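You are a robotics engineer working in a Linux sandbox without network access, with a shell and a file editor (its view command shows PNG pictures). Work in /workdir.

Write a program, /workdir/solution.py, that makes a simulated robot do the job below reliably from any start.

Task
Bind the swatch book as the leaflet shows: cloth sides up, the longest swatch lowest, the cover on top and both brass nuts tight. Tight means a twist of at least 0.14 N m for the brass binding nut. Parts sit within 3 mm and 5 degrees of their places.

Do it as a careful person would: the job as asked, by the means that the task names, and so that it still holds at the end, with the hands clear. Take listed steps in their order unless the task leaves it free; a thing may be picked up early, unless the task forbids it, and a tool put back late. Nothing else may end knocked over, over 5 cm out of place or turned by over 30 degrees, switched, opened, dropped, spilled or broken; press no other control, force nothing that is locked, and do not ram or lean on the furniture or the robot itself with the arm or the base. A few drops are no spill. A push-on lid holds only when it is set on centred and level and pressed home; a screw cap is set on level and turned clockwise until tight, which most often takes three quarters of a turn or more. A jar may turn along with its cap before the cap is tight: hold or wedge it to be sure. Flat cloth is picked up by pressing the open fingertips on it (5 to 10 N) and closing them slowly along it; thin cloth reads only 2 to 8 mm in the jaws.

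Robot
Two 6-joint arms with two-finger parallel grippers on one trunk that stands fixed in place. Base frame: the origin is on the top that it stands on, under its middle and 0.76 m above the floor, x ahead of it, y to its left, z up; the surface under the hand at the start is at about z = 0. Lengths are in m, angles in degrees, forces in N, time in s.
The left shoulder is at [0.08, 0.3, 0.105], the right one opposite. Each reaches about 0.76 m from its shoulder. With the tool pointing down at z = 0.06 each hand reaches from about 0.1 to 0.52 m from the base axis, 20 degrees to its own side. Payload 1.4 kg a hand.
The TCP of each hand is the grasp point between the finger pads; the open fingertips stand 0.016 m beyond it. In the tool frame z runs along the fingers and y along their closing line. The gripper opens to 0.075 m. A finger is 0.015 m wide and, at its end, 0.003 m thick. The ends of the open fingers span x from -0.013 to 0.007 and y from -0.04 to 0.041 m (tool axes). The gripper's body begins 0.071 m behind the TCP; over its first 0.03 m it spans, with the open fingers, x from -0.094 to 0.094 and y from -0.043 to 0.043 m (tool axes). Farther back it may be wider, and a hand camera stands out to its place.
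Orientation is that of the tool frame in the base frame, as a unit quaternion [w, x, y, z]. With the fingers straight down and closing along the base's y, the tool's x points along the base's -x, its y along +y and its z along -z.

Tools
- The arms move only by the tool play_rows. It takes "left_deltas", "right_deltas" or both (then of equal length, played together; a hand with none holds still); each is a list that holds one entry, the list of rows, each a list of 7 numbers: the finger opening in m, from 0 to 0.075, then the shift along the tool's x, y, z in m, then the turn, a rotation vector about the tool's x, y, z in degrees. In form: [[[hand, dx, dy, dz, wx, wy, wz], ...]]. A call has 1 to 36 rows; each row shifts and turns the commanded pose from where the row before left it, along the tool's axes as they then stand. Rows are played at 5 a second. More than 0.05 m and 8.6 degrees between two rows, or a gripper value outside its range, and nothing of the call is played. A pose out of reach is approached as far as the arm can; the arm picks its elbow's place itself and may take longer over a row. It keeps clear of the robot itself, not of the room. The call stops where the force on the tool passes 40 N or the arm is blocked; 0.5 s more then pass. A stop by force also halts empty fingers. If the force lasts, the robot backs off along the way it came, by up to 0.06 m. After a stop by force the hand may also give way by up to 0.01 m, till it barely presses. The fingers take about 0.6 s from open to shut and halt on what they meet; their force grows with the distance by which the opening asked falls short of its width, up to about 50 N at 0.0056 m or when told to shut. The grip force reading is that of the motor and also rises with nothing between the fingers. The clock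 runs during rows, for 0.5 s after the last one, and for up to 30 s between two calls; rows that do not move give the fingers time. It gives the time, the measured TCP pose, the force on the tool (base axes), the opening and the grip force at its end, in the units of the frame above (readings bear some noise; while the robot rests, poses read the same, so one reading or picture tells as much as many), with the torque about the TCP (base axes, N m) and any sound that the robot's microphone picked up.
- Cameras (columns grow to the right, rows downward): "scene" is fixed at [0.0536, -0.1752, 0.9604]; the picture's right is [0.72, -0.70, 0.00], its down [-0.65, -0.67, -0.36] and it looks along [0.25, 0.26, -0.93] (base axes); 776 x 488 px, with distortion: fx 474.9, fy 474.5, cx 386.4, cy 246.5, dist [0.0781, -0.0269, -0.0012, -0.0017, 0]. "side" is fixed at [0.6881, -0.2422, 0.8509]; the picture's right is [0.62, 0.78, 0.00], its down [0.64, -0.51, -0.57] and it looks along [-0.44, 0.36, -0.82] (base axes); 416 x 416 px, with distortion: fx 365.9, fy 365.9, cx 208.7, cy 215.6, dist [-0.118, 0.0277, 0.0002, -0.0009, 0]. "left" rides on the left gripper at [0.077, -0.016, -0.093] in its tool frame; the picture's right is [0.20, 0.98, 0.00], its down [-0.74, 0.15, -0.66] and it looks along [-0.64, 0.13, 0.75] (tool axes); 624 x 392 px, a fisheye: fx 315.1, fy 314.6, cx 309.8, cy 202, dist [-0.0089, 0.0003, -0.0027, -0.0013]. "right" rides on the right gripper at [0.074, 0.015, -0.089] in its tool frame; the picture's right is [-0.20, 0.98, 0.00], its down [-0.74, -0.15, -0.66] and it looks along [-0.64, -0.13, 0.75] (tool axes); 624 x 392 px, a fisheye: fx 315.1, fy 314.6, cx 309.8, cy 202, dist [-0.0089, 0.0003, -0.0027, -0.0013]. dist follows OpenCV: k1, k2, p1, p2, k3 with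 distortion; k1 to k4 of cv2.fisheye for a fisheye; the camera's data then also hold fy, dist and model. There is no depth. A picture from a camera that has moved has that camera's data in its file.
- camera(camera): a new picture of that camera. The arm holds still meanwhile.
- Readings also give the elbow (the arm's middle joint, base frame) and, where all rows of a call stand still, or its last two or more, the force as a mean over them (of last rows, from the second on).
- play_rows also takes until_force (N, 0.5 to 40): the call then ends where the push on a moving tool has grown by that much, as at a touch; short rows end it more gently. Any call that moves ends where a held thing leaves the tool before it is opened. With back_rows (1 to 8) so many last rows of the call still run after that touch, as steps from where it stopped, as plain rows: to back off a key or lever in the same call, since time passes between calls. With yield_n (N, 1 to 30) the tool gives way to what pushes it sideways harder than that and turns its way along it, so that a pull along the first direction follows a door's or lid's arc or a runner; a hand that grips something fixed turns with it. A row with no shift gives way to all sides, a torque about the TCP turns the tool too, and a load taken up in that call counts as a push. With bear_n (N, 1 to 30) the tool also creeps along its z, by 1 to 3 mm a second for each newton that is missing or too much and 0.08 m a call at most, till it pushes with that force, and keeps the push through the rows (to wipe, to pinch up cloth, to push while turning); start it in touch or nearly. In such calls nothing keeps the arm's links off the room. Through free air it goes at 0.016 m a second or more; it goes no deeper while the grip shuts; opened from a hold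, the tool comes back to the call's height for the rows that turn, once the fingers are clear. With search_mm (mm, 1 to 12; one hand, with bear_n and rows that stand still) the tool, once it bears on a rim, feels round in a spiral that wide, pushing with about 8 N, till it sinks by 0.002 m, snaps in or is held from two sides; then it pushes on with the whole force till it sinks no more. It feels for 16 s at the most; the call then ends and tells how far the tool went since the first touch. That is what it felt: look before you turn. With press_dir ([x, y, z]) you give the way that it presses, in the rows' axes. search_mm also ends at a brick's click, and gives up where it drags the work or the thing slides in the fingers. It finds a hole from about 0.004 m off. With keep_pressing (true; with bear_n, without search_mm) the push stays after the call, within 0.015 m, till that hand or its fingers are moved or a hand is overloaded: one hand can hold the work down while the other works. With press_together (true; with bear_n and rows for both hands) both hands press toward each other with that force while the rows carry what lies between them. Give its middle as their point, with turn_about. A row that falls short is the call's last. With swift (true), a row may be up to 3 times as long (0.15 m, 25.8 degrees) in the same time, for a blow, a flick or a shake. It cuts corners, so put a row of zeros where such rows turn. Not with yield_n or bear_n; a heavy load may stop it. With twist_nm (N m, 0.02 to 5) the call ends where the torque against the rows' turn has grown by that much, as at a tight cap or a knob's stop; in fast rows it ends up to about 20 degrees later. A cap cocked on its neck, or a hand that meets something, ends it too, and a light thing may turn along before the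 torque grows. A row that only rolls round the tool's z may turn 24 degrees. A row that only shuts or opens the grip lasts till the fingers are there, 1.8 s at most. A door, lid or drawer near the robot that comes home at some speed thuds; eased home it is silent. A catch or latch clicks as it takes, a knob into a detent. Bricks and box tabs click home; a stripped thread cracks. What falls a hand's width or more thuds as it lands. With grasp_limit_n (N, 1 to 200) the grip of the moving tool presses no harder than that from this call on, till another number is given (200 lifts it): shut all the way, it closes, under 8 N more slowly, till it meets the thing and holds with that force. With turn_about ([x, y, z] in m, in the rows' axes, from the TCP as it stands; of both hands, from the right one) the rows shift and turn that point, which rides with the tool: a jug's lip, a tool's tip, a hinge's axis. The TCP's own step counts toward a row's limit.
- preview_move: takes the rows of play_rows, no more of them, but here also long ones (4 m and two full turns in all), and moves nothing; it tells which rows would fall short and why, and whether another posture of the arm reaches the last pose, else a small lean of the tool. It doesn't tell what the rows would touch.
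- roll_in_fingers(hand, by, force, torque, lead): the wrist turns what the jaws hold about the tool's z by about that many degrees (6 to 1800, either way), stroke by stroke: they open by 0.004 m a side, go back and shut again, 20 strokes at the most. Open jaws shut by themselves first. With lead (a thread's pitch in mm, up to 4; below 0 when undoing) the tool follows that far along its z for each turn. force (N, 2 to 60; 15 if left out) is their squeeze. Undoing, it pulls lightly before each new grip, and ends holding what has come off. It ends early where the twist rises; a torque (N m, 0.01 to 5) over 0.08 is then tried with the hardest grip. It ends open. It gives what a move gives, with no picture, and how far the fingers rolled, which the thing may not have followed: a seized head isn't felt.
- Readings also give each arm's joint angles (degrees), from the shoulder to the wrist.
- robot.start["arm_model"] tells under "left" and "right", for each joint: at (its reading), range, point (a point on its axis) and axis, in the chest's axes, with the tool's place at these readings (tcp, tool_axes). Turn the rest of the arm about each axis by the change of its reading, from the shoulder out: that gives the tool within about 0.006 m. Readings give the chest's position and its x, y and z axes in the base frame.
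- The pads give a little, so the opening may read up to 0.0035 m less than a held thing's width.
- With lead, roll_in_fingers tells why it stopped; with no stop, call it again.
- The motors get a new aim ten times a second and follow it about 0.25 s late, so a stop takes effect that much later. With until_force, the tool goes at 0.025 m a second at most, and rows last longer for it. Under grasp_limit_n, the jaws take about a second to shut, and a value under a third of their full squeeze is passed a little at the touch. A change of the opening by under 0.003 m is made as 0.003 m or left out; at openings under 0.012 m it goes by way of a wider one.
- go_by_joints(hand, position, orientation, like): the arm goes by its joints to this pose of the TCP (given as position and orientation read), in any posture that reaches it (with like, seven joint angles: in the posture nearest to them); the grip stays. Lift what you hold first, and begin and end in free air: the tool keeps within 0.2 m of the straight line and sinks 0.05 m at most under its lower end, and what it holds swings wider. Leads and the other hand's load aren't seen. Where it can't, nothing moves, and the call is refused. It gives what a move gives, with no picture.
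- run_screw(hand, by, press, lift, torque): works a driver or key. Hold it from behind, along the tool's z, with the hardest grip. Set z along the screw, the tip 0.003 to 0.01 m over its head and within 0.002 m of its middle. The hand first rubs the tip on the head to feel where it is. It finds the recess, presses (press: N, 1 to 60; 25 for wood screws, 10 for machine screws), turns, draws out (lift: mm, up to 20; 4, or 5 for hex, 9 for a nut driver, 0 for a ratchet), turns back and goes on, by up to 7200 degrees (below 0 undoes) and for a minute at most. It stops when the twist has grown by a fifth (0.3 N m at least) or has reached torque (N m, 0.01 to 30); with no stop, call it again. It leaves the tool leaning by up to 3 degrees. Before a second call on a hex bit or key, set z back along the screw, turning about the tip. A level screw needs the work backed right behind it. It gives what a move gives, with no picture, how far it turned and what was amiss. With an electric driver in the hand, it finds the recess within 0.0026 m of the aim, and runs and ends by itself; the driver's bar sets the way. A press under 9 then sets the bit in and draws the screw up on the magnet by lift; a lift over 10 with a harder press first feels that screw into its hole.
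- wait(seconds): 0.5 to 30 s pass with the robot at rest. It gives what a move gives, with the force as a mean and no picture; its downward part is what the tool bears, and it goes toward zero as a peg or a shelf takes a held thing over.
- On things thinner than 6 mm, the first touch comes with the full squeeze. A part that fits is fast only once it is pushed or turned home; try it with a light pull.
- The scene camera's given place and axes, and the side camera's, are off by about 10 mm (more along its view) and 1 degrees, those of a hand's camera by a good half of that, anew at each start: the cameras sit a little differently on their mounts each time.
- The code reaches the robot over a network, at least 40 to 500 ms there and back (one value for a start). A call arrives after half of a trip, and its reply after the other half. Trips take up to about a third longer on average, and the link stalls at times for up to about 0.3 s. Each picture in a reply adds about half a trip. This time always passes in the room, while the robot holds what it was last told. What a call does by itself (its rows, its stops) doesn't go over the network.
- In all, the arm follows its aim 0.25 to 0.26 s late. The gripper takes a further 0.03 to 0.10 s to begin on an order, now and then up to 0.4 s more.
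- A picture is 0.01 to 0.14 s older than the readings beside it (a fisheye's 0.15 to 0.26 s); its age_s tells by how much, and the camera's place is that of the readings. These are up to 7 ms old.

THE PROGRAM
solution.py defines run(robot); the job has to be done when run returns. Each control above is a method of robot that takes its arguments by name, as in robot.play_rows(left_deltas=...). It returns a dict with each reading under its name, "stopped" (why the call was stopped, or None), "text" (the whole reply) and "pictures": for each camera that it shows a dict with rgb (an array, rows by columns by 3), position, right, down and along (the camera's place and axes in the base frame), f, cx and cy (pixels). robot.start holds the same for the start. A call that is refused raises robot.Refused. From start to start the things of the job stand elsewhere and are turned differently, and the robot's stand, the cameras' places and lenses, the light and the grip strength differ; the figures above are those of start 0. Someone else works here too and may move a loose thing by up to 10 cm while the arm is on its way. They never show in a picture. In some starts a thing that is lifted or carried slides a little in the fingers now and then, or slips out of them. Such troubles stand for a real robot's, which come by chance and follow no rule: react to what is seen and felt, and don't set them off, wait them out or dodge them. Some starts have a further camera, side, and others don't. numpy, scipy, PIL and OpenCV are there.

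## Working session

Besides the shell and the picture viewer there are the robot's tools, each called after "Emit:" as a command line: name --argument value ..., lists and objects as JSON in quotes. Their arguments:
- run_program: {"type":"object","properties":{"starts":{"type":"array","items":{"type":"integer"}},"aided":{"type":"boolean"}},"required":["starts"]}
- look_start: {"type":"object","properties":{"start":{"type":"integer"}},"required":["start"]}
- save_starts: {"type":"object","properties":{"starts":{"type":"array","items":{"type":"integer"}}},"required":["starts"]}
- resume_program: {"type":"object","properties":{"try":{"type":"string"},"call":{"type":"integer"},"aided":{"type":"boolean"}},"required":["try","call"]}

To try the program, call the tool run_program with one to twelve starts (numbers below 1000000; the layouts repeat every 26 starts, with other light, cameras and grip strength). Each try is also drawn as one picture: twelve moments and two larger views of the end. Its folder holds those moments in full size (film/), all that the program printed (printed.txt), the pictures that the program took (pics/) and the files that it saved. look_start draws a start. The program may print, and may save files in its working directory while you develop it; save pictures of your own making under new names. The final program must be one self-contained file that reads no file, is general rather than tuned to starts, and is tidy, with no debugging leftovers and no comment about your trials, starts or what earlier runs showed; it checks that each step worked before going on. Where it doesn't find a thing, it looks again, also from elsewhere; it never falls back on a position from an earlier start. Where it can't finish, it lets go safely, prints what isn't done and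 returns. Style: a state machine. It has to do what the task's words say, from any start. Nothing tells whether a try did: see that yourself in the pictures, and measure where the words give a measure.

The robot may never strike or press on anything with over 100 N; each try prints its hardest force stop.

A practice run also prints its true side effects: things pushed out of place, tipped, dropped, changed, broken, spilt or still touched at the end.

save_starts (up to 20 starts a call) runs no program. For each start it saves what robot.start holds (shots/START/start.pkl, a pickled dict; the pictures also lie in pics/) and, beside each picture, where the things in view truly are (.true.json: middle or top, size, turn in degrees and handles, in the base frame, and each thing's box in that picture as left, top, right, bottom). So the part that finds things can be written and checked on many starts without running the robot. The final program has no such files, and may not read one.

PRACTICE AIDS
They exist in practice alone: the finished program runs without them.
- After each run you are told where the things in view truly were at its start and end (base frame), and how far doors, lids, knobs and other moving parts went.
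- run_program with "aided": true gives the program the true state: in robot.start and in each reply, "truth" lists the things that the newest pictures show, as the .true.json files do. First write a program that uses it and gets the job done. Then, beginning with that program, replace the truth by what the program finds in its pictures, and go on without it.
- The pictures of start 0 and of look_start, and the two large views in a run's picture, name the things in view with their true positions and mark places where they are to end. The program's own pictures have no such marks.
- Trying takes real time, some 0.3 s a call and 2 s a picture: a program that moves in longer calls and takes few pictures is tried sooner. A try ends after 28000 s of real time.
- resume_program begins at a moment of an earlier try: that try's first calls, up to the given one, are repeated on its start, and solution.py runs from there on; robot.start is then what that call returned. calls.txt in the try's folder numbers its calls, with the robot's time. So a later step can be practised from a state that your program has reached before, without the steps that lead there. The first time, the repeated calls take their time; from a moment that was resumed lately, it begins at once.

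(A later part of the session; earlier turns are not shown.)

Emit:
run_program --starts '[150,143,138,134,139,154,148,136,142,151,135,145]' --aided true

```text
start 150: the program ran to its end; ended at 1084 s after 536 calls; force stops 0; side effects: none; picture: runs/027_start150/film.png
truly, at the start (base frame, m): blue canvas swatch middle [0.366, -0.195, 0.015], turned -94.0 degrees; beige canvas swatch middle [0.208, 0.333, 0.015], turned -96.0 degrees; green canvas swatch middle [0.461, 0.307, 0.015], turned -96.0 degrees; yellow canvas swatch middle [0.196, -0.183, 0.015], turned -94.0 degrees; red canvas swatch middle [0.292, 0.324, 0.015], turned -96.0 degrees; grey canvas swatch middle [0.451, -0.201, 0.015], turned -94.0 degrees; teal canvas swatch middle [0.281, -0.189, 0.015], turned -94.0 degrees; orange canvas swatch middle [0.377, 0.315, 0.015], turned -96.0 degrees; swatch book cover middle [0.414, 0.024, 0.015], turned -110.0 degrees; brass binding nut middle [0.2, -0.019, 0.007], turned 90.0 degrees; brass binding nut middle [0.524, -0.084, 0.007], turned 162.0 degrees; swatch rest middle [0.334, 0.32, 0.007], turned -96.0 degrees; rain hood middle [0.36, -0.4, 0.016], turned 0.0 degrees; swatch rest middle [0.323, -0.192, 0.007], turned -94.0 degrees; cracked louver middle [0.23, -0.41, 0.017], turned 0.0 degrees; knurled hood nut middle [0.5, -0.49, 0.012], turned 0.0 degrees
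truly, at the end (base frame, m): blue canvas swatch middle [0.281, 0.061, 0.013], turned -89.0 degrees; beige canvas swatch middle [0.281, 0.067, 0.017], turned -89.0 degrees; green canvas swatch middle [0.28, 0.072, 0.021], turned -90.0 degrees; yellow canvas swatch middle [0.281, 0.078, 0.025], turned -89.0 degrees; red canvas swatch middle [0.28, 0.083, 0.029], turned -89.0 degrees; grey canvas swatch middle [0.279, 0.089, 0.033], turned -90.0 degrees; teal canvas swatch middle [0.28, 0.095, 0.037], turned -89.0 degrees; orange canvas swatch middle [0.279, 0.1, 0.041], turned -89.0 degrees; swatch book cover middle [0.28, 0.105, 0.045], turned -89.0 degrees; brass binding nut middle [0.279, 0.136, 0.054], turned -76.0 degrees; brass binding nut middle [0.28, 0.088, 0.054], turned -57.0 degrees; cracked louver middle [0.23, -0.41, 0.017], turned 0.0 degrees; scrap tray middle [0.215, -0.56, 0.014], turned 0.0 degrees; cover pole middle [0.38, -0.55, 0.099], turned 0.0 degrees; rain hood middle [0.36, -0.4, 0.016], turned 0.0 degrees; swatch rest middle [0.334, 0.32, 0.007], turned -96.0 degrees
Setback with the swatch of 175 mm: its posts are not to be seen
Setback with the swatch of 175 mm: it is no longer under the hand
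Setback with the swatch of 164 mm: it is not where it was seen
Setback with the swatch of 98 mm: it is not where it was seen
Setback with the swatch of 98 mm: it is not where it was seen
Setback with the second nut: it is not where it was seen
Setback with the second nut: it is not where it was seen
The book is bound.

start 143: the program ran to its end; ended at 781 s after 410 calls; force stops 0; side effects: none; picture: runs/027_start143/film.png
truly, at the start (base frame, m): blue canvas swatch middle [0.391, -0.192, 0.015], turned -85.0 degrees; beige canvas swatch middle [0.212, 0.275, 0.015], turned -78.0 degrees; green canvas swatch middle [0.461, 0.33, 0.015], turned -78.0 degrees; yellow canvas swatch middle [0.221, -0.206, 0.015], turned -85.0 degrees; red canvas swatch middle [0.295, 0.293, 0.015], turned -78.0 degrees; grey canvas swatch middle [0.475, -0.185, 0.015], turned -85.0 degrees; teal canvas swatch middle [0.306, -0.199, 0.015], turned -85.0 degrees; orange canvas swatch middle [0.378, 0.311, 0.015], turned -78.0 degrees; swatch book cover middle [0.417, 0.02, 0.015], turned -88.0 degrees; brass binding nut middle [0.274, -0.102, 0.007], turned -129.0 degrees; brass binding nut middle [0.137, 0.064, 0.007], turned -85.0 degrees; swatch rest middle [0.336, 0.302, 0.007], turned -78.0 degrees; rain hood middle [0.36, -0.4, 0.016], turned 0.0 degrees; swatch rest middle [0.348, -0.196, 0.007], turned -85.0 degrees; cracked louver middle [0.23, -0.41, 0.017], turned 0.0 degrees; knurled hood nut middle [0.5, -0.49, 0.012], turned 0.0 degrees
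truly, at the end (base frame, m): blue canvas swatch middle [0.28, 0.062, 0.013], turned -89.0 degrees; beige canvas swatch middle [0.28, 0.067, 0.017], turned -89.0 degrees; green canvas swatch middle [0.28, 0.072, 0.021], turned -89.0 degrees; yellow canvas swatch middle [0.28, 0.078, 0.025], turned -89.0 degrees; red canvas swatch middle [0.28, 0.083, 0.029], turned -89.0 degrees; grey canvas swatch middle [0.28, 0.089, 0.033], turned -89.0 degrees; teal canvas swatch middle [0.279, 0.094, 0.037], turned -89.0 degrees; orange canvas swatch middle [0.279, 0.1, 0.041], turned -89.0 degrees; swatch book cover middle [0.279, 0.105, 0.045], turned -89.0 degrees; brass binding nut middle [0.28, 0.088, 0.054], turned 95.0 degrees; brass binding nut middle [0.279, 0.136, 0.054], turned 62.0 degrees; cracked louver middle [0.23, -0.41, 0.017], turned 0.0 degrees; scrap tray middle [0.215, -0.56, 0.014], turned 0.0 degrees; cover pole middle [0.38, -0.55, 0.099], turned 0.0 degrees; rain hood middle [0.36, -0.4, 0.016], turned 0.0 degrees; swatch rest middle [0.336, 0.302, 0.007], turned -78.0 degrees
Setback with the swatch of 120 mm: it is not where it was seen
The book is bound.

start 138: the program ran to its end; ended at 809 s after 424 calls; force stops 0; side effects: none; picture: runs/027_start138/film.png
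truly, at the start (base frame, m): blue canvas swatch middle [0.379, -0.136, 0.015], turned -71.0 degrees; beige canvas swatch middle [0.197, 0.365, 0.015], turned -103.0 degrees; green canvas swatch middle [0.445, 0.307, 0.015], turned -103.0 degrees; yellow canvas swatch middle [0.218, -0.192, 0.015], turned -71.0 degrees; red canvas swatch middle [0.28, 0.346, 0.015], turned -103.0 degrees; grey canvas swatch middle [0.459, -0.108, 0.015], turned -71.0 degrees; teal canvas swatch middle [0.298, -0.164, 0.015], turned -71.0 degrees; orange canvas swatch middle [0.363, 0.326, 0.015], turned -103.0 degrees; swatch book cover middle [0.396, 0.153, 0.015], turned -82.0 degrees; brass binding nut middle [0.503, 0.124, 0.007], turned 81.0 degrees; brass binding nut middle [0.171, 0.035, 0.007], turned -151.0 degrees; swatch rest middle [0.321, 0.336, 0.007], turned -103.0 degrees; rain hood middle [0.36, -0.4, 0.016], turned 0.0 degrees; swatch rest middle [0.396, 0.153, 0.007], turned -82.0 degrees; swatch rest middle [0.338, -0.151, 0.007], turned -71.0 degrees; cracked louver middle [0.23, -0.41, 0.017], turned 0.0 degrees
truly, at the end (base frame, m): blue canvas swatch middle [0.281, 0.062, 0.013], turned -89.0 degrees; beige canvas swatch middle [0.28, 0.067, 0.017], turned -89.0 degrees; green canvas swatch middle [0.28, 0.073, 0.021], turned -89.0 degrees; yellow canvas swatch middle [0.281, 0.078, 0.025], turned -89.0 degrees; red canvas swatch middle [0.28, 0.084, 0.029], turned -89.0 degrees; grey canvas swatch middle [0.28, 0.09, 0.033], turned -89.0 degrees; teal canvas swatch middle [0.28, 0.095, 0.037], turned -89.0 degrees; orange canvas swatch middle [0.28, 0.1, 0.041], turned -89.0 degrees; swatch book cover middle [0.28, 0.106, 0.045], turned -89.0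 degrees; brass binding nut middle [0.28, 0.089, 0.054], turned 35.0 degrees; brass binding nut middle [0.28, 0.137, 0.054], turned -6.0 degrees; cracked louver middle [0.23, -0.41, 0.017], turned 0.0 degrees; scrap tray middle [0.215, -0.56, 0.014], turned 0.0 degrees; swatch rest middle [0.321, 0.336, 0.007], turned -103.0 degrees; cover pole middle [0.38, -0.55, 0.099], turned 0.0 degrees; rain hood middle [0.36, -0.4, 0.016], turned 0.0 degrees
The book is bound.

start 134: the program ran to its end; ended at 772 s after 411 calls; force stops 0; side effects: none; picture: runs/027_start134/film.png
truly, at the start (base frame, m): blue canvas swatch middle [0.317, -0.173, 0.015], turned -112.0 degrees; beige canvas swatch middle [0.167, 0.321, 0.015], turned -84.0 degrees; green canvas swatch middle [0.42, 0.348, 0.015], turned -84.0 degrees; yellow canvas swatch middle [0.159, -0.109, 0.015], turned -112.0 degrees; red canvas swatch middle [0.251, 0.33, 0.015], turned -84.0 degrees; grey canvas swatch middle [0.396, -0.204, 0.015], turned -112.0 degrees; teal canvas swatch middle [0.238, -0.141, 0.015], turned -112.0 degrees; orange canvas swatch middle [0.336, 0.339, 0.015], turned -84.0 degrees; swatch book cover middle [0.439, 0.074, 0.015], turned -115.0 degrees; brass binding nut middle [0.379, 0.185, 0.007], turned -84.0 degrees; brass binding nut middle [0.473, -0.015, 0.007], turned -36.0 degrees; rain hood middle [0.36, -0.4, 0.016], turned 0.0 degrees; swatch rest middle [0.293, 0.335, 0.007], turned -84.0 degrees; swatch rest middle [0.277, -0.157, 0.007], turned -112.0 degrees; cracked louver middle [0.23, -0.41, 0.017], turned 0.0 degrees; knurled hood nut middle [0.5, -0.49, 0.012], turned 0.0 degrees
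truly, at the end (base frame, m): blue canvas swatch middle [0.28, 0.062, 0.013], turned -89.0 degrees; beige canvas swatch middle [0.279, 0.068, 0.017], turned -90.0 degrees; green canvas swatch middle [0.28, 0.073, 0.021], turned -90.0 degrees; yellow canvas swatch middle [0.279, 0.078, 0.025], turned -90.0 degrees; red canvas swatch middle [0.279, 0.084, 0.029], turned -89.0 degrees; grey canvas swatch middle [0.28, 0.09, 0.033], turned -89.0 degrees; teal canvas swatch middle [0.279, 0.095, 0.037], turned -89.0 degrees; orange canvas swatch middle [0.279, 0.1, 0.041], turned -90.0 degrees; swatch book cover middle [0.279, 0.106, 0.045], turned -89.0 degrees; brass binding nut middle [0.279, 0.136, 0.054], turned -126.0 degrees; brass binding nut middle [0.28, 0.088, 0.054], turned 85.0 degrees; cracked louver middle [0.23, -0.41, 0.017], turned 0.0 degrees; scrap tray middle [0.215, -0.56, 0.014], turned 0.0 degrees; swatch rest middle [0.293, 0.335, 0.007], turned -84.0 degrees; cover pole middle [0.38, -0.55, 0.099], turned 0.0 degrees; rain hood middle [0.36, -0.4, 0.016], turned 0.0 degrees
The book is bound.

start 139: the program ran to its end; ended at 970 s after 509 calls; force stops 0; side effects: none; picture: runs/027_start139/film.png
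truly, at the start (base frame, m): blue canvas swatch middle [0.351, -0.155, 0.015], turned -67.0 degrees; beige canvas swatch middle [0.184, 0.321, 0.015], turned -100.0 degrees; green canvas swatch middle [0.436, 0.278, 0.015], turned -100.0 degrees; yellow canvas swatch middle [0.195, -0.222, 0.015], turned -67.0 degrees; red canvas swatch middle [0.268, 0.307, 0.015], turned -100.0 degrees; grey canvas swatch middle [0.429, -0.121, 0.015], turned -67.0 degrees; teal canvas swatch middle [0.273, -0.189, 0.015], turned -67.0 degrees; orange canvas swatch middle [0.352, 0.292, 0.015], turned -100.0 degrees; swatch book cover middle [0.416, 0.088, 0.015], turned -80.0 degrees; brass binding nut middle [0.538, 0.357, 0.007], turned -94.0 degrees; brass binding nut middle [0.382, 0.165, 0.007], turned 130.0 degrees; swatch rest middle [0.309, 0.3, 0.007], turned -100.0 degrees; rain hood middle [0.36, -0.4, 0.016], turned 0.0 degrees; swatch rest middle [0.311, -0.172, 0.007], turned -67.0 degrees; cracked louver middle [0.23, -0.41, 0.017], turned 0.0 degrees; swatch rest middle [0.416, 0.088, 0.007], turned -80.0 degrees
truly, at the end (base frame, m): blue canvas swatch middle [0.281, 0.062, 0.013], turned -89.0 degrees; beige canvas swatch middle [0.28, 0.067, 0.017], turned -90.0 degrees; green canvas swatch middle [0.279, 0.073, 0.021], turned -90.0 degrees; yellow canvas swatch middle [0.28, 0.078, 0.025], turned -89.0 degrees; red canvas swatch middle [0.28, 0.084, 0.029], turned -89.0 degrees; grey canvas swatch middle [0.281, 0.089, 0.033], turned -89.0 degrees; teal canvas swatch middle [0.28, 0.095, 0.037], turned -90.0 degrees; orange canvas swatch middle [0.279, 0.1, 0.041], turned -90.0 degrees; swatch book cover middle [0.279, 0.105, 0.045], turned -89.0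 degrees; brass binding nut middle [0.28, 0.088, 0.054], turned -50.0 degrees; brass binding nut middle [0.28, 0.136, 0.054], turned 102.0 degrees; cracked louver middle [0.23, -0.41, 0.017], turned 0.0 degrees; scrap tray middle [0.215, -0.56, 0.014], turned 0.0 degrees; cover pole middle [0.38, -0.55, 0.099], turned 0.0 degrees; rain hood middle [0.36, -0.4, 0.016], turned 0.0 degrees; swatch rest middle [0.309, 0.3, 0.007], turned -100.0 degrees
Setback with the cover: it is not where it was seen
The book is bound.

start 154: the program ran to its end; ended at 824 s after 440 calls; force stops 0; side effects: none; picture: runs/027_start154/film.png
truly, at the start (base frame, m): blue canvas swatch middle [0.263, -0.118, 0.015], turned -91.0 degrees; beige canvas swatch middle [0.167, 0.343, 0.015], turned -78.0 degrees; green canvas swatch middle [0.416, 0.398, 0.015], turned -78.0 degrees; yellow canvas swatch middle [0.094, -0.114, 0.015], turned -91.0 degrees; red canvas swatch middle [0.25, 0.361, 0.015], turned -78.0 degrees; grey canvas swatch middle [0.348, -0.119, 0.015], turned -91.0 degrees; teal canvas swatch middle [0.178, -0.116, 0.015], turned -91.0 degrees; orange canvas swatch middle [0.333, 0.379, 0.015], turned -78.0 degrees; swatch book cover middle [0.407, 0.207, 0.015], turned -108.0 degrees; brass binding nut middle [0.439, -0.056, 0.007], turned -46.0 degrees; brass binding nut middle [0.342, 0.007, 0.007], turned 141.0 degrees; rain hood middle [0.36, -0.3, 0.016], turned 0.0 degrees; swatch rest middle [0.407, 0.207, 0.007], turned -108.0 degrees; cover pole middle [0.38, -0.45, 0.099], turned 0.0 degrees; knurled hood nut middle [0.5, -0.39, 0.012], turned 0.0 degrees; swatch rest middle [0.291, 0.37, 0.007], turned -78.0 degrees
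truly, at the end (base frame, m): blue canvas swatch middle [0.28, 0.162, 0.013], turned -89.0 degrees; beige canvas swatch middle [0.28, 0.167, 0.017], turned -89.0 degrees; green canvas swatch middle [0.279, 0.172, 0.021], turned -89.0 degrees; yellow canvas swatch middle [0.279, 0.178, 0.025], turned -90.0 degrees; red canvas swatch middle [0.279, 0.183, 0.029], turned -90.0 degrees; grey canvas swatch middle [0.279, 0.189, 0.033], turned -89.0 degrees; teal canvas swatch middle [0.279, 0.195, 0.037], turned -89.0 degrees; orange canvas swatch middle [0.279, 0.2, 0.041], turned -89.0 degrees; swatch book cover middle [0.279, 0.206, 0.045], turned -89.0 degrees; brass binding nut middle [0.28, 0.188, 0.054], turned -64.0 degrees; brass binding nut middle [0.279, 0.236, 0.054], turned -51.0 degrees; scrap tray middle [0.215, -0.46, 0.014], turned 0.0 degrees; swatch rest middle [0.291, 0.37, 0.007], turned -78.0 degrees; cracked louver middle [0.23, -0.31, 0.017], turned 0.0 degrees; cover pole middle [0.38, -0.45, 0.099], turned 0.0 degrees; rain hood middle [0.36, -0.3, 0.016], turned 0.0 degrees
Setback with the swatch of 98 mm: it is not where it was seen
Setback with the swatch of 98 mm: it is not where it was seen
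The book is bound.

start 148: the program ran to its end; ended at 761 s after 419 calls; force stops 0; side effects: none; picture: runs/027_start148/film.png
truly, at the start (base frame, m): blue canvas swatch middle [0.301, -0.103, 0.015], turned -105.0 degrees; beige canvas swatch middle [0.166, 0.386, 0.015], turned -91.0 degrees; green canvas swatch middle [0.421, 0.383, 0.015], turned -91.0 degrees; yellow canvas swatch middle [0.137, -0.06, 0.015], turned -105.0 degrees; red canvas swatch middle [0.251, 0.385, 0.015], turned -91.0 degrees; grey canvas swatch middle [0.383, -0.124, 0.015], turned -105.0 degrees; teal canvas swatch middle [0.219, -0.082, 0.015], turned -105.0 degrees; orange canvas swatch middle [0.336, 0.384, 0.015], turned -91.0 degrees; swatch book cover middle [0.427, 0.204, 0.015], turned -89.0 degrees; brass binding nut middle [0.184, 0.208, 0.007], turned 9.0 degrees; brass binding nut middle [0.483, -0.15, 0.007], turned 104.0 degrees; rain hood middle [0.36, -0.3, 0.016], turned 0.0 degrees; swatch rest middle [0.427, 0.204, 0.007], turned -89.0 degrees; swatch rest middle [0.293, 0.385, 0.007], turned -91.0 degrees; cover pole middle [0.38, -0.45, 0.099], turned 0.0 degrees; knurled hood nut middle [0.5, -0.39, 0.012], turned 0.0 degrees
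truly, at the end (base frame, m): blue canvas swatch middle [0.28, 0.162, 0.013], turned -89.0 degrees; beige canvas swatch middle [0.279, 0.167, 0.017], turned -90.0 degrees; green canvas swatch middle [0.28, 0.173, 0.021], turned -90.0 degrees; yellow canvas swatch middle [0.279, 0.178, 0.025], turned -90.0 degrees; red canvas swatch middle [0.28, 0.184, 0.029], turned -90.0 degrees; grey canvas swatch middle [0.279, 0.189, 0.033], turned -91.0 degrees; teal canvas swatch middle [0.279, 0.194, 0.037], turned -90.0 degrees; orange canvas swatch middle [0.279, 0.2, 0.041], turned -90.0 degrees; swatch book cover middle [0.279, 0.205, 0.045], turned -90.0 degrees; brass binding nut middle [0.279, 0.236, 0.054], turned -179.0 degrees; brass binding nut middle [0.28, 0.188, 0.054], turned -119.0 degrees; scrap tray middle [0.215, -0.46, 0.014], turned 0.0 degrees; cracked louver middle [0.23, -0.31, 0.017], turned 0.0 degrees; swatch rest middle [0.293, 0.385, 0.007], turned -91.0 degrees; cover pole middle [0.38, -0.45, 0.099], turned 0.0 degrees; rain hood middle [0.36, -0.3, 0.016], turned 0.0 degrees
The book is bound.

start 136: the program ran to its end; ended at 801 s after 385 calls; force stops 0; side effects: none; picture: runs/027_start136/film.png
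truly, at the start (base frame, m): blue canvas swatch middle [0.37, -0.21, 0.015], turned -109.0 degrees; beige canvas swatch middle [0.193, 0.281, 0.015], turned -68.0 degrees; green canvas swatch middle [0.429, 0.377, 0.015], turned -68.0 degrees; yellow canvas swatch middle [0.209, -0.155, 0.015], turned -109.0 degrees; red canvas swatch middle [0.272, 0.313, 0.015], turned -68.0 degrees; grey canvas swatch middle [0.451, -0.237, 0.015], turned -109.0 degrees; teal canvas swatch middle [0.29, -0.182, 0.015], turned -109.0 degrees; orange canvas swatch middle [0.35, 0.345, 0.015], turned -68.0 degrees; swatch book cover middle [0.415, 0.027, 0.015], turned -84.0 degrees; brass binding nut middle [0.132, 0.077, 0.007], turned 136.0 degrees; brass binding nut middle [0.378, 0.181, 0.007], turned -71.0 degrees; swatch rest middle [0.311, 0.329, 0.007], turned -68.0 degrees; rain hood middle [0.36, -0.4, 0.016], turned 0.0 degrees; swatch rest middle [0.33, -0.196, 0.007], turned -109.0 degrees; cracked louver middle [0.23, -0.41, 0.017], turned 0.0 degrees; knurled hood nut middle [0.5, -0.49, 0.012], turned 0.0 degrees
truly, at the end (base frame, m): blue canvas swatch middle [0.28, 0.062, 0.013], turned -90.0 degrees; beige canvas swatch middle [0.281, 0.068, 0.017], turned -89.0 degrees; green canvas swatch middle [0.28, 0.073, 0.021], turned -89.0 degrees; yellow canvas swatch middle [0.28, 0.079, 0.025], turned -89.0 degrees; red canvas swatch middle [0.28, 0.084, 0.029], turned -89.0 degrees; grey canvas swatch middle [0.28, 0.09, 0.033], turned -89.0 degrees; teal canvas swatch middle [0.28, 0.096, 0.037], turned -89.0 degrees; orange canvas swatch middle [0.279, 0.101, 0.041], turned -89.0 degrees; swatch book cover middle [0.279, 0.107, 0.045], turned -90.0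 degrees; brass binding nut middle [0.28, 0.137, 0.054], turned -75.0 degrees; brass binding nut middle [0.28, 0.089, 0.054], turned -114.0 degrees; cracked louver middle [0.23, -0.41, 0.017], turned 0.0 degrees; scrap tray middle [0.215, -0.56, 0.014], turned 0.0 degrees; rain hood middle [0.36, -0.4, 0.016], turned 0.0 degrees; cover pole middle [0.38, -0.55, 0.099], turned 0.0 degrees; swatch rest middle [0.311, 0.329, 0.007], turned -68.0 degrees
Setback with the cover: it is not where it was seen
The book is bound.

start 142: the program ran to its end; ended at 1008 s after 508 calls; force stops 0; side effects: none; picture: runs/027_start142/film.png
truly, at the start (base frame, m): blue canvas swatch middle [0.357, -0.204, 0.015], turned -72.0 degrees; beige canvas swatch middle [0.17, 0.284, 0.015], turned -85.0 degrees; green canvas swatch middle [0.424, 0.308, 0.015], turned -85.0 degrees; yellow canvas swatch middle [0.195, -0.257, 0.015], turned -72.0 degrees; red canvas swatch middle [0.254, 0.292, 0.015], turned -85.0 degrees; grey canvas swatch middle [0.438, -0.178, 0.015], turned -72.0 degrees; teal canvas swatch middle [0.276, -0.231, 0.015], turned -72.0 degrees; orange canvas swatch middle [0.339, 0.3, 0.015], turned -85.0 degrees; swatch book cover middle [0.422, -0.015, 0.015], turned -73.0 degrees; brass binding nut middle [0.419, 0.177, 0.007], turned 111.0 degrees; brass binding nut middle [0.169, 0.009, 0.007], turned -117.0 degrees; swatch rest middle [0.296, 0.296, 0.007], turned -85.0 degrees; rain hood middle [0.36, -0.4, 0.016], turned 0.0 degrees; swatch rest middle [0.316, -0.218, 0.007], turned -72.0 degrees; cracked louver middle [0.23, -0.41, 0.017], turned 0.0 degrees; knurled hood nut middle [0.5, -0.49, 0.012], turned 0.0 degrees
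truly, at the end (base frame, m): blue canvas swatch middle [0.28, 0.062, 0.013], turned -90.0 degrees; beige canvas swatch middle [0.281, 0.067, 0.017], turned -90.0 degrees; green canvas swatch middle [0.28, 0.072, 0.021], turned -90.0 degrees; yellow canvas swatch middle [0.281, 0.078, 0.025], turned -89.0 degrees; red canvas swatch middle [0.281, 0.083, 0.029], turned -89.0 degrees; grey canvas swatch middle [0.28, 0.089, 0.033], turned -89.0 degrees; teal canvas swatch middle [0.28, 0.095, 0.037], turned -89.0 degrees; orange canvas swatch middle [0.28, 0.1, 0.041], turned -89.0 degrees; swatch book cover middle [0.28, 0.105, 0.045], turned -90.0 degrees; brass binding nut middle [0.28, 0.136, 0.054], turned 76.0 degrees; brass binding nut middle [0.28, 0.088, 0.054], turned 17.0 degrees; cracked louver middle [0.23, -0.41, 0.017], turned 0.0 degrees; scrap tray middle [0.215, -0.56, 0.014], turned 0.0 degrees; rain hood middle [0.36, -0.4, 0.016], turned 0.0 degrees; cover pole middle [0.38, -0.55, 0.099], turned 0.0 degrees; swatch rest middle [0.296, 0.296, 0.007], turned -85.0 degrees
Setback with the swatch of 142 mm: it is not where it was seen
Setback with the cover: the fingers did not close on it
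Setback with the cover: the left arm was stopped: it fell short
The book is bound.

start 151: the program ran to its end; ended at 256 s after 131 calls; force stops 0; side effects: none; picture: runs/027_start151/film.png
truly, at the start (base frame, m): blue canvas swatch middle [0.386, -0.177, 0.015], turned -78.0 degrees; beige canvas swatch middle [0.176, 0.284, 0.015], turned -76.0 degrees; green canvas swatch middle [0.423, 0.347, 0.015], turned -76.0 degrees; yellow canvas swatch middle [0.22, -0.212, 0.015], turned -78.0 degrees; red canvas swatch middle [0.259, 0.305, 0.015], turned -76.0 degrees; grey canvas swatch middle [0.469, -0.16, 0.015], turned -78.0 degrees; teal canvas swatch middle [0.303, -0.194, 0.015], turned -78.0 degrees; orange canvas swatch middle [0.341, 0.326, 0.015], turned -76.0 degrees; swatch book cover middle [0.421, 0.043, 0.015], turned -94.0 degrees; brass binding nut middle [0.333, 0.194, 0.007], turned -88.0 degrees; brass binding nut middle [0.177, 0.007, 0.007], turned 50.0 degrees; swatch rest middle [0.299, 0.315, 0.007], turned -76.0 degrees; rain hood middle [0.36, -0.4, 0.016], turned 0.0 degrees; swatch rest middle [0.344, -0.186, 0.007], turned -78.0 degrees; cracked louver middle [0.23, -0.41, 0.017], turned 0.0 degrees; knurled hood nut middle [0.5, -0.49, 0.012], turned 0.0 degrees
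truly, at the end (base frame, m): blue canvas swatch middle [0.281, 0.064, 0.013], turned -90.0 degrees; beige canvas swatch middle [0.176, 0.284, 0.015], turned -76.0 degrees; green canvas swatch middle [0.423, 0.347, 0.015], turned -76.0 degrees; yellow canvas swatch middle [0.22, -0.212, 0.015], turned -78.0 degrees; red canvas swatch middle [0.259, 0.305, 0.015], turned -76.0 degrees; grey canvas swatch middle [0.469, -0.16, 0.015], turned -78.0 degrees; teal canvas swatch middle [0.303, -0.194, 0.015], turned -78.0 degrees; orange canvas swatch middle [0.341, 0.326, 0.015], turned -76.0 degrees; swatch book cover middle [0.421, 0.043, 0.015], turned -94.0 degrees; brass binding nut middle [0.333, 0.194, 0.007], turned -88.0 degrees; brass binding nut middle [0.177, 0.007, 0.007], turned 50.0 degrees; cracked louver middle [0.23, -0.41, 0.017], turned 0.0 degrees; scrap tray middle [0.215, -0.56, 0.014], turned 0.0 degrees; swatch rest middle [0.299, 0.315, 0.007], turned -76.0 degrees; cover pole middle [0.38, -0.55, 0.099], turned 0.0 degrees; rain hood middle [0.36, -0.4, 0.016], turned 0.0 degrees
Setback with the swatch of 164 mm: it is not where it was seen
Setback with the swatch of 164 mm: it is not where it was seen
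Setback with the swatch of 164 mm: it is not where it was seen
Setback with the swatch of 164 mm: it is not where it was seen
Setback with the swatch of 164 mm: it is not where it was seen
Setback with the swatch of 164 mm: it is not where it was seen
Not done: the swatch of 164 mm, the swatch of 153 mm, the swatch of 142 mm, the swatch of 131 mm, the swatch of 120 mm, the swatch of 109 mm, the swatch of 98 mm, the cover, the first nut, the second nut

start 135: the program ran to its end; ended at 812 s after 413 calls; force stops 0; side effects: none; picture: runs/027_start135/film.png
truly, at the start (base frame, m): blue canvas swatch middle [0.355, -0.158, 0.015], turned -77.0 degrees; beige canvas swatch middle [0.19, 0.303, 0.015], turned -96.0 degrees; green canvas swatch middle [0.444, 0.275, 0.015], turned -96.0 degrees; yellow canvas swatch middle [0.189, -0.197, 0.015], turned -77.0 degrees; red canvas swatch middle [0.275, 0.293, 0.015], turned -96.0 degrees; grey canvas swatch middle [0.437, -0.138, 0.015], turned -77.0 degrees; teal canvas swatch middle [0.272, -0.178, 0.015], turned -77.0 degrees; orange canvas swatch middle [0.359, 0.284, 0.015], turned -96.0 degrees; swatch book cover middle [0.412, 0.073, 0.015], turned -90.0 degrees; brass binding nut middle [0.198, 0.132, 0.007], turned 95.0 degrees; brass binding nut middle [0.395, 0.151, 0.007], turned -84.0 degrees; swatch rest middle [0.316, 0.289, 0.007], turned -96.0 degrees; rain hood middle [0.36, -0.4, 0.016], turned 0.0 degrees; swatch rest middle [0.313, -0.168, 0.007], turned -77.0 degrees; cracked louver middle [0.23, -0.41, 0.017], turned 0.0 degrees; knurled hood nut middle [0.5, -0.49, 0.012], turned 0.0 degrees
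truly, at the end (base frame, m): blue canvas swatch middle [0.281, 0.061, 0.013], turned -90.0 degrees; beige canvas swatch middle [0.281, 0.066, 0.017], turned -90.0 degrees; green canvas swatch middle [0.281, 0.072, 0.021], turned -89.0 degrees; yellow canvas swatch middle [0.281, 0.077, 0.025], turned -90.0 degrees; red canvas swatch middle [0.281, 0.083, 0.029], turned -90.0 degrees; grey canvas swatch middle [0.281, 0.088, 0.033], turned -90.0 degrees; teal canvas swatch middle [0.281, 0.094, 0.037], turned -90.0 degrees; orange canvas swatch middle [0.28, 0.099, 0.041], turned -90.0 degrees; swatch book cover middle [0.28, 0.105, 0.045], turned -89.0 degrees; brass binding nut middle [0.28, 0.136, 0.054], turned -76.0 degrees; brass binding nut middle [0.281, 0.088, 0.054], turned -136.0 degrees; cracked louver middle [0.23, -0.41, 0.017], turned 0.0 degrees; scrap tray middle [0.215, -0.56, 0.014], turned 0.0 degrees; cover pole middle [0.38, -0.55, 0.099], turned 0.0 degrees; rain hood middle [0.36, -0.4, 0.016], turned 0.0 degrees; swatch rest middle [0.316, 0.289, 0.007], turned -96.0 degrees
The book is bound.

start 145: the program ran to its end; ended at 801 s after 418 calls; force stops 0; side effects: none; picture: runs/027_start145/film.png
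truly, at the start (base frame, m): blue canvas swatch middle [0.382, -0.133, 0.015], turned -93.0 degrees; beige canvas swatch middle [0.242, 0.407, 0.015], turned -106.0 degrees; green canvas swatch middle [0.488, 0.339, 0.015], turned -106.0 degrees; yellow canvas swatch middle [0.212, -0.123, 0.015], turned -93.0 degrees; red canvas swatch middle [0.324, 0.385, 0.015], turned -106.0 degrees; grey canvas swatch middle [0.467, -0.137, 0.015], turned -93.0 degrees; teal canvas swatch middle [0.297, -0.128, 0.015], turned -93.0 degrees; orange canvas swatch middle [0.406, 0.362, 0.015], turned -106.0 degrees; swatch book cover middle [0.396, 0.154, 0.015], turned -61.0 degrees; brass binding nut middle [0.204, 0.025, 0.007], turned 32.0 degrees; brass binding nut middle [0.386, 0.252, 0.007], turned -92.0 degrees; rain hood middle [0.36, -0.35, 0.016], turned 0.0 degrees; swatch rest middle [0.364, 0.373, 0.007], turned -106.0 degrees; swatch rest middle [0.396, 0.154, 0.007], turned -61.0 degrees; knurled hood nut middle [0.5, -0.44, 0.012], turned 0.0 degrees; cracked louver middle [0.23, -0.36, 0.017], turned 0.0 degrees
truly, at the end (base frame, m): blue canvas swatch middle [0.279, 0.112, 0.013], turned -90.0 degrees; beige canvas swatch middle [0.28, 0.117, 0.017], turned -89.0 degrees; green canvas swatch middle [0.28, 0.122, 0.021], turned -90.0 degrees; yellow canvas swatch middle [0.279, 0.128, 0.025], turned -90.0 degrees; red canvas swatch middle [0.28, 0.133, 0.029], turned -90.0 degrees; grey canvas swatch middle [0.28, 0.139, 0.033], turned -89.0 degrees; teal canvas swatch middle [0.279, 0.144, 0.037], turned -90.0 degrees; orange canvas swatch middle [0.279, 0.15, 0.041], turned -90.0 degrees; swatch book cover middle [0.279, 0.155, 0.045], turned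 -89.0 degrees; brass binding nut middle [0.279, 0.186, 0.054], turned -96.0 degrees; brass binding nut middle [0.28, 0.138, 0.054], turned -132.0 degrees; scrap tray middle [0.215, -0.51, 0.014], turned 0.0 degrees; cracked louver middle [0.23, -0.36, 0.017], turned 0.0 degrees; cover pole middle [0.38, -0.5, 0.099], turned 0.0 degrees; rain hood middle [0.36, -0.35, 0.016], turned 0.0 degrees; swatch rest middle [0.364, 0.373, 0.007], turned -106.0 degrees
Setback with the swatch of 175 mm: its posts are not to be seen
The book is bound.
```

```bash
cd /workdir; grep -n "" runs/027_start151/log.txt | sed -n 1,200p | cut -c1-210 | grep -v "settled" | sed -n 1,95p
```

```text
1:   0.0 #0 prepare [0] left
2:   0.0 #0 locate_jig [0] left
3:  49.8 #14 survey [0] right
4:    seen 140@(220,-183,20,-76) 107@(306,-178,19,-76) 118@(464,-127,23,-76) 180@(381,-124,17,-74)
5:    seen 86@(419,58,24,-91) 0@(182,1,16,-0)
6:    seen 0@(336,195,12,0)
7:    seen 99@(337,340,15,-73) nan@(166,324,19,-74) 132@(251,331,15,-73) 154@(411,391,14,-73)
8:    seen 
9:    seen 98@(339,339,15,-74)
10:    seen 163@(162,320,20,-74) 0@(335,195,12,-0)
11:  87.7 #29 choose [0] left
12:    plan right (380.5 -124.1 17.0 yaw -74.4 tilt 0.0 0.0) R 8  over 0
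13:  87.7 #30 approach [0] left
14:    seen 142@(210,-181,18,-77) 109@(298,-179,18,-76) 175@(372,-125,16,-76)
15:    measure (383.4 -173.2 14.8 yaw -76.1 tilt 0.0 0.0) spine:18/18 near:45/50 far:50/50 hole 0:19/20 hole 1:20/20 end:14/14 TRUE(386 -177 15 yaw -78 tilt 0)
16:    plan right (371.3 -124.2 16.8 yaw -76.1 tilt 0.0 0.0) R 8  over 0
17: 101.8 #34 grasp [0] right
18:    measure (383.3 -171.1 15.0 yaw -76.1 tilt 0.0 0.0) spine:18/18 near:46/47 far:44/50 hole 0:15/20 hole 1:20/20 end:2/2 TRUE(386 -177 15 yaw -78 tilt 0)
19: 111.2 #39 line_up [0] right
20:    held  [-0.2 0.4 2.4 | -0.3 0.1 -0.3] at [247.9 91.7 75.9 | -1.0 -0.2 11.8] spine:18/18 near:27/29 far:37/40 hole 0:18/20 hole 1:16/20 end:5/5 op 54.2 TRUE(384 -178 89 yaw -78 tilt 1)
21:    held  [-1.7 0.5 2.0 | -0.4 -0.1 -0.3] at [-46.5 -60.3 64.5 | -0.1 -0.7 -0.1] spine:18/18 near:28/30 far:36/40 hole 0:19/20 hole 1:16/20 end:3/6 op 54.2 TRUE(217 107 79 yaw -90 tilt 1)
22:    book (272.2 121.8 0.0 yaw -88.6 tilt 0.0 0.0) back [0.2 0.7 0.0 | 0.0 0.0 -0.6] | post 0:26/27 post 1:22/26 BACK(280 60 yaw -90)
23: 117.4 #43 thread [0] right
24:    held  [-0.2 0.4 2.3 | -0.4 0.1 -0.3] at [1.0 0.2 47.3 | -0.1 0.0 0.0] spine:18/18 near:29/29 far:38/40 hole 0:16/20 hole 1:20/20 end:5/5 op 54.2 TRUE(280 62 62 yaw -90 tilt 1)
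25:    book (272.2 121.8 0.0 yaw -88.6 tilt 0.0 0.0) back [0.2 0.7 0.0 | 0.0 0.0 -0.6] | post 0:0/0 post 1:0/0 BACK(280 60 yaw -90)
27:    held  [-0.2 0.4 2.4 | -0.3 0.2 -0.3] at [-0.8 0.4 42.3 | 0.1 0.3 0.0] spine:17/18 near:28/29 far:37/40 hole 0:16/20 hole 1:19/20 end:5/5 op 54.2 TRUE(281 64 57 yaw -90 tilt 1)
28: 128.1 #51 lay_down [0] right
29: 132.7 #54 inspect [0] right
30:    book (272.7 121.1 0.0 yaw -88.7 tilt 0.0 0.0) back [-1.4 2.0 0.0 | 0.0 0.0 -0.4] | post 0:28/32 post 1:31/32 BACK(281 61 yaw -90)
31:    flat True spine:15/18 near:25/50 far:47/50 hole 0:7/20 hole 1:14/20 end:8/14 [-0.0 0.1 0.3 | 0.0 -0.4 -0.4] TRUE(281 64 13 yaw -90 tilt 0)
32:    DONE the swatch of 175 mm
33: 135.8 #56 choose [1] right
34:    plan left (162.4 320.1 17.0 yaw -73.6 tilt 0.0 0.0) S -15 via stopover over 0
35: 135.8 #61 approach [1] right
36:    seen 98@(336,339,19,-74) 80@(164,324,18,-74) 152@(409,389,20,-74) 130@(250,332,19,-74)
37:  SETBACK it is not where it was seen
38: 149.9 #64 recover [1] left
39:    seen 87@(204,293,17,106)
40: 152.4 #67 choose [1] left
41:    plan left (409.3 389.1 17.0 yaw -74.0 tilt 0.0 0.0) S 0  over 0
42: 152.4 #68 approach [1] left
43:    seen 151@(411,388,16,-74) 98@(338,336,15,-73)
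44:  SETBACK it is not where it was seen
45: 156.7 #70 recover [1] left
46:    seen 
47: 159.7 #73 choose [1] left
48: 159.7 #73 survey [1] left
49:    seen 107@(307,-179,19,-76) 118@(463,-127,25,-76) 86@(418,51,17,-91)
50:    seen 0@(183,1,17,-0)
51:    seen 0@(336,196,14,0)
52:    seen 163@(167,323,18,-73) 134@(252,331,15,-74) 98@(339,340,16,-73) 154@(411,392,17,-72)
53: 176.5 #81 choose [1] left
54:    plan left (166.7 323.1 17.0 yaw -73.4 tilt 0.0 0.0) S -15 via stopover over 0
55: 176.5 #86 approach [1] left
56:    seen 98@(336,340,19,-74) 80@(164,324,18,-74) 130@(250,332,19,-74) 153@(411,390,19,-74) 87@(204,293,17,-74)
57:  SETBACK it is not where it was seen
58: 182.4 #88 recover [1] left
59:    seen 
60: 185.3 #91 choose [1] left
61:    plan left (410.7 390.2 17.0 yaw -73.8 tilt 0.0 0.0) S 0  over 0
62: 185.3 #92 approach [1] left
63:    seen 151@(412,387,16,-74) 98@(338,337,16,-73)
64:  SETBACK it is not where it was seen
65: 189.6 #94 recover [1] left
66:    seen 
67: 192.6 #97 choose [1] left
68: 192.6 #97 survey [1] left
69:    seen 142@(220,-181,22,-76) 107@(305,-174,22,-76) 117@(462,-124,25,-76) 0@(177,3,20,-0)
70:    seen 86@(417,59,26,-89)
71:    seen 0@(335,196,15,0)
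72:    seen 98@(336,340,17,-73) 132@(250,331,16,-73) nan@(165,324,20,-74) 153@(409,391,17,-72)
73:    seen 
74:    seen 
75:    seen 163@(162,320,21,-74)
76: 224.3 #111 choose [1] left
77:    plan left (161.9 320.0 17.0 yaw -74.2 tilt 0.0 0.0) S -15 via stopover over 0
78: 224.3 #116 approach [1] left
79:    seen 98@(336,340,20,-74) 130@(250,332,18,-74) 82@(164,324,18,-74) 154@(411,391,19,-74)
80:  SETBACK it is not where it was seen
81: 233.3 #118 recover [1] left
82:    seen 
83: 236.3 #121 choose [1] left
84:    plan left (411.4 390.8 17.0 yaw -73.8 tilt 0.0 0.0) R 0 via stopover over 0
85: 236.3 #126 approach [1] left
86:    seen 153@(411,388,16,-73)
87:  SETBACK it is not where it was seen
88: 246.2 #128 finish [1] left
89:END 256.0 131 previews 24 todo 10
```

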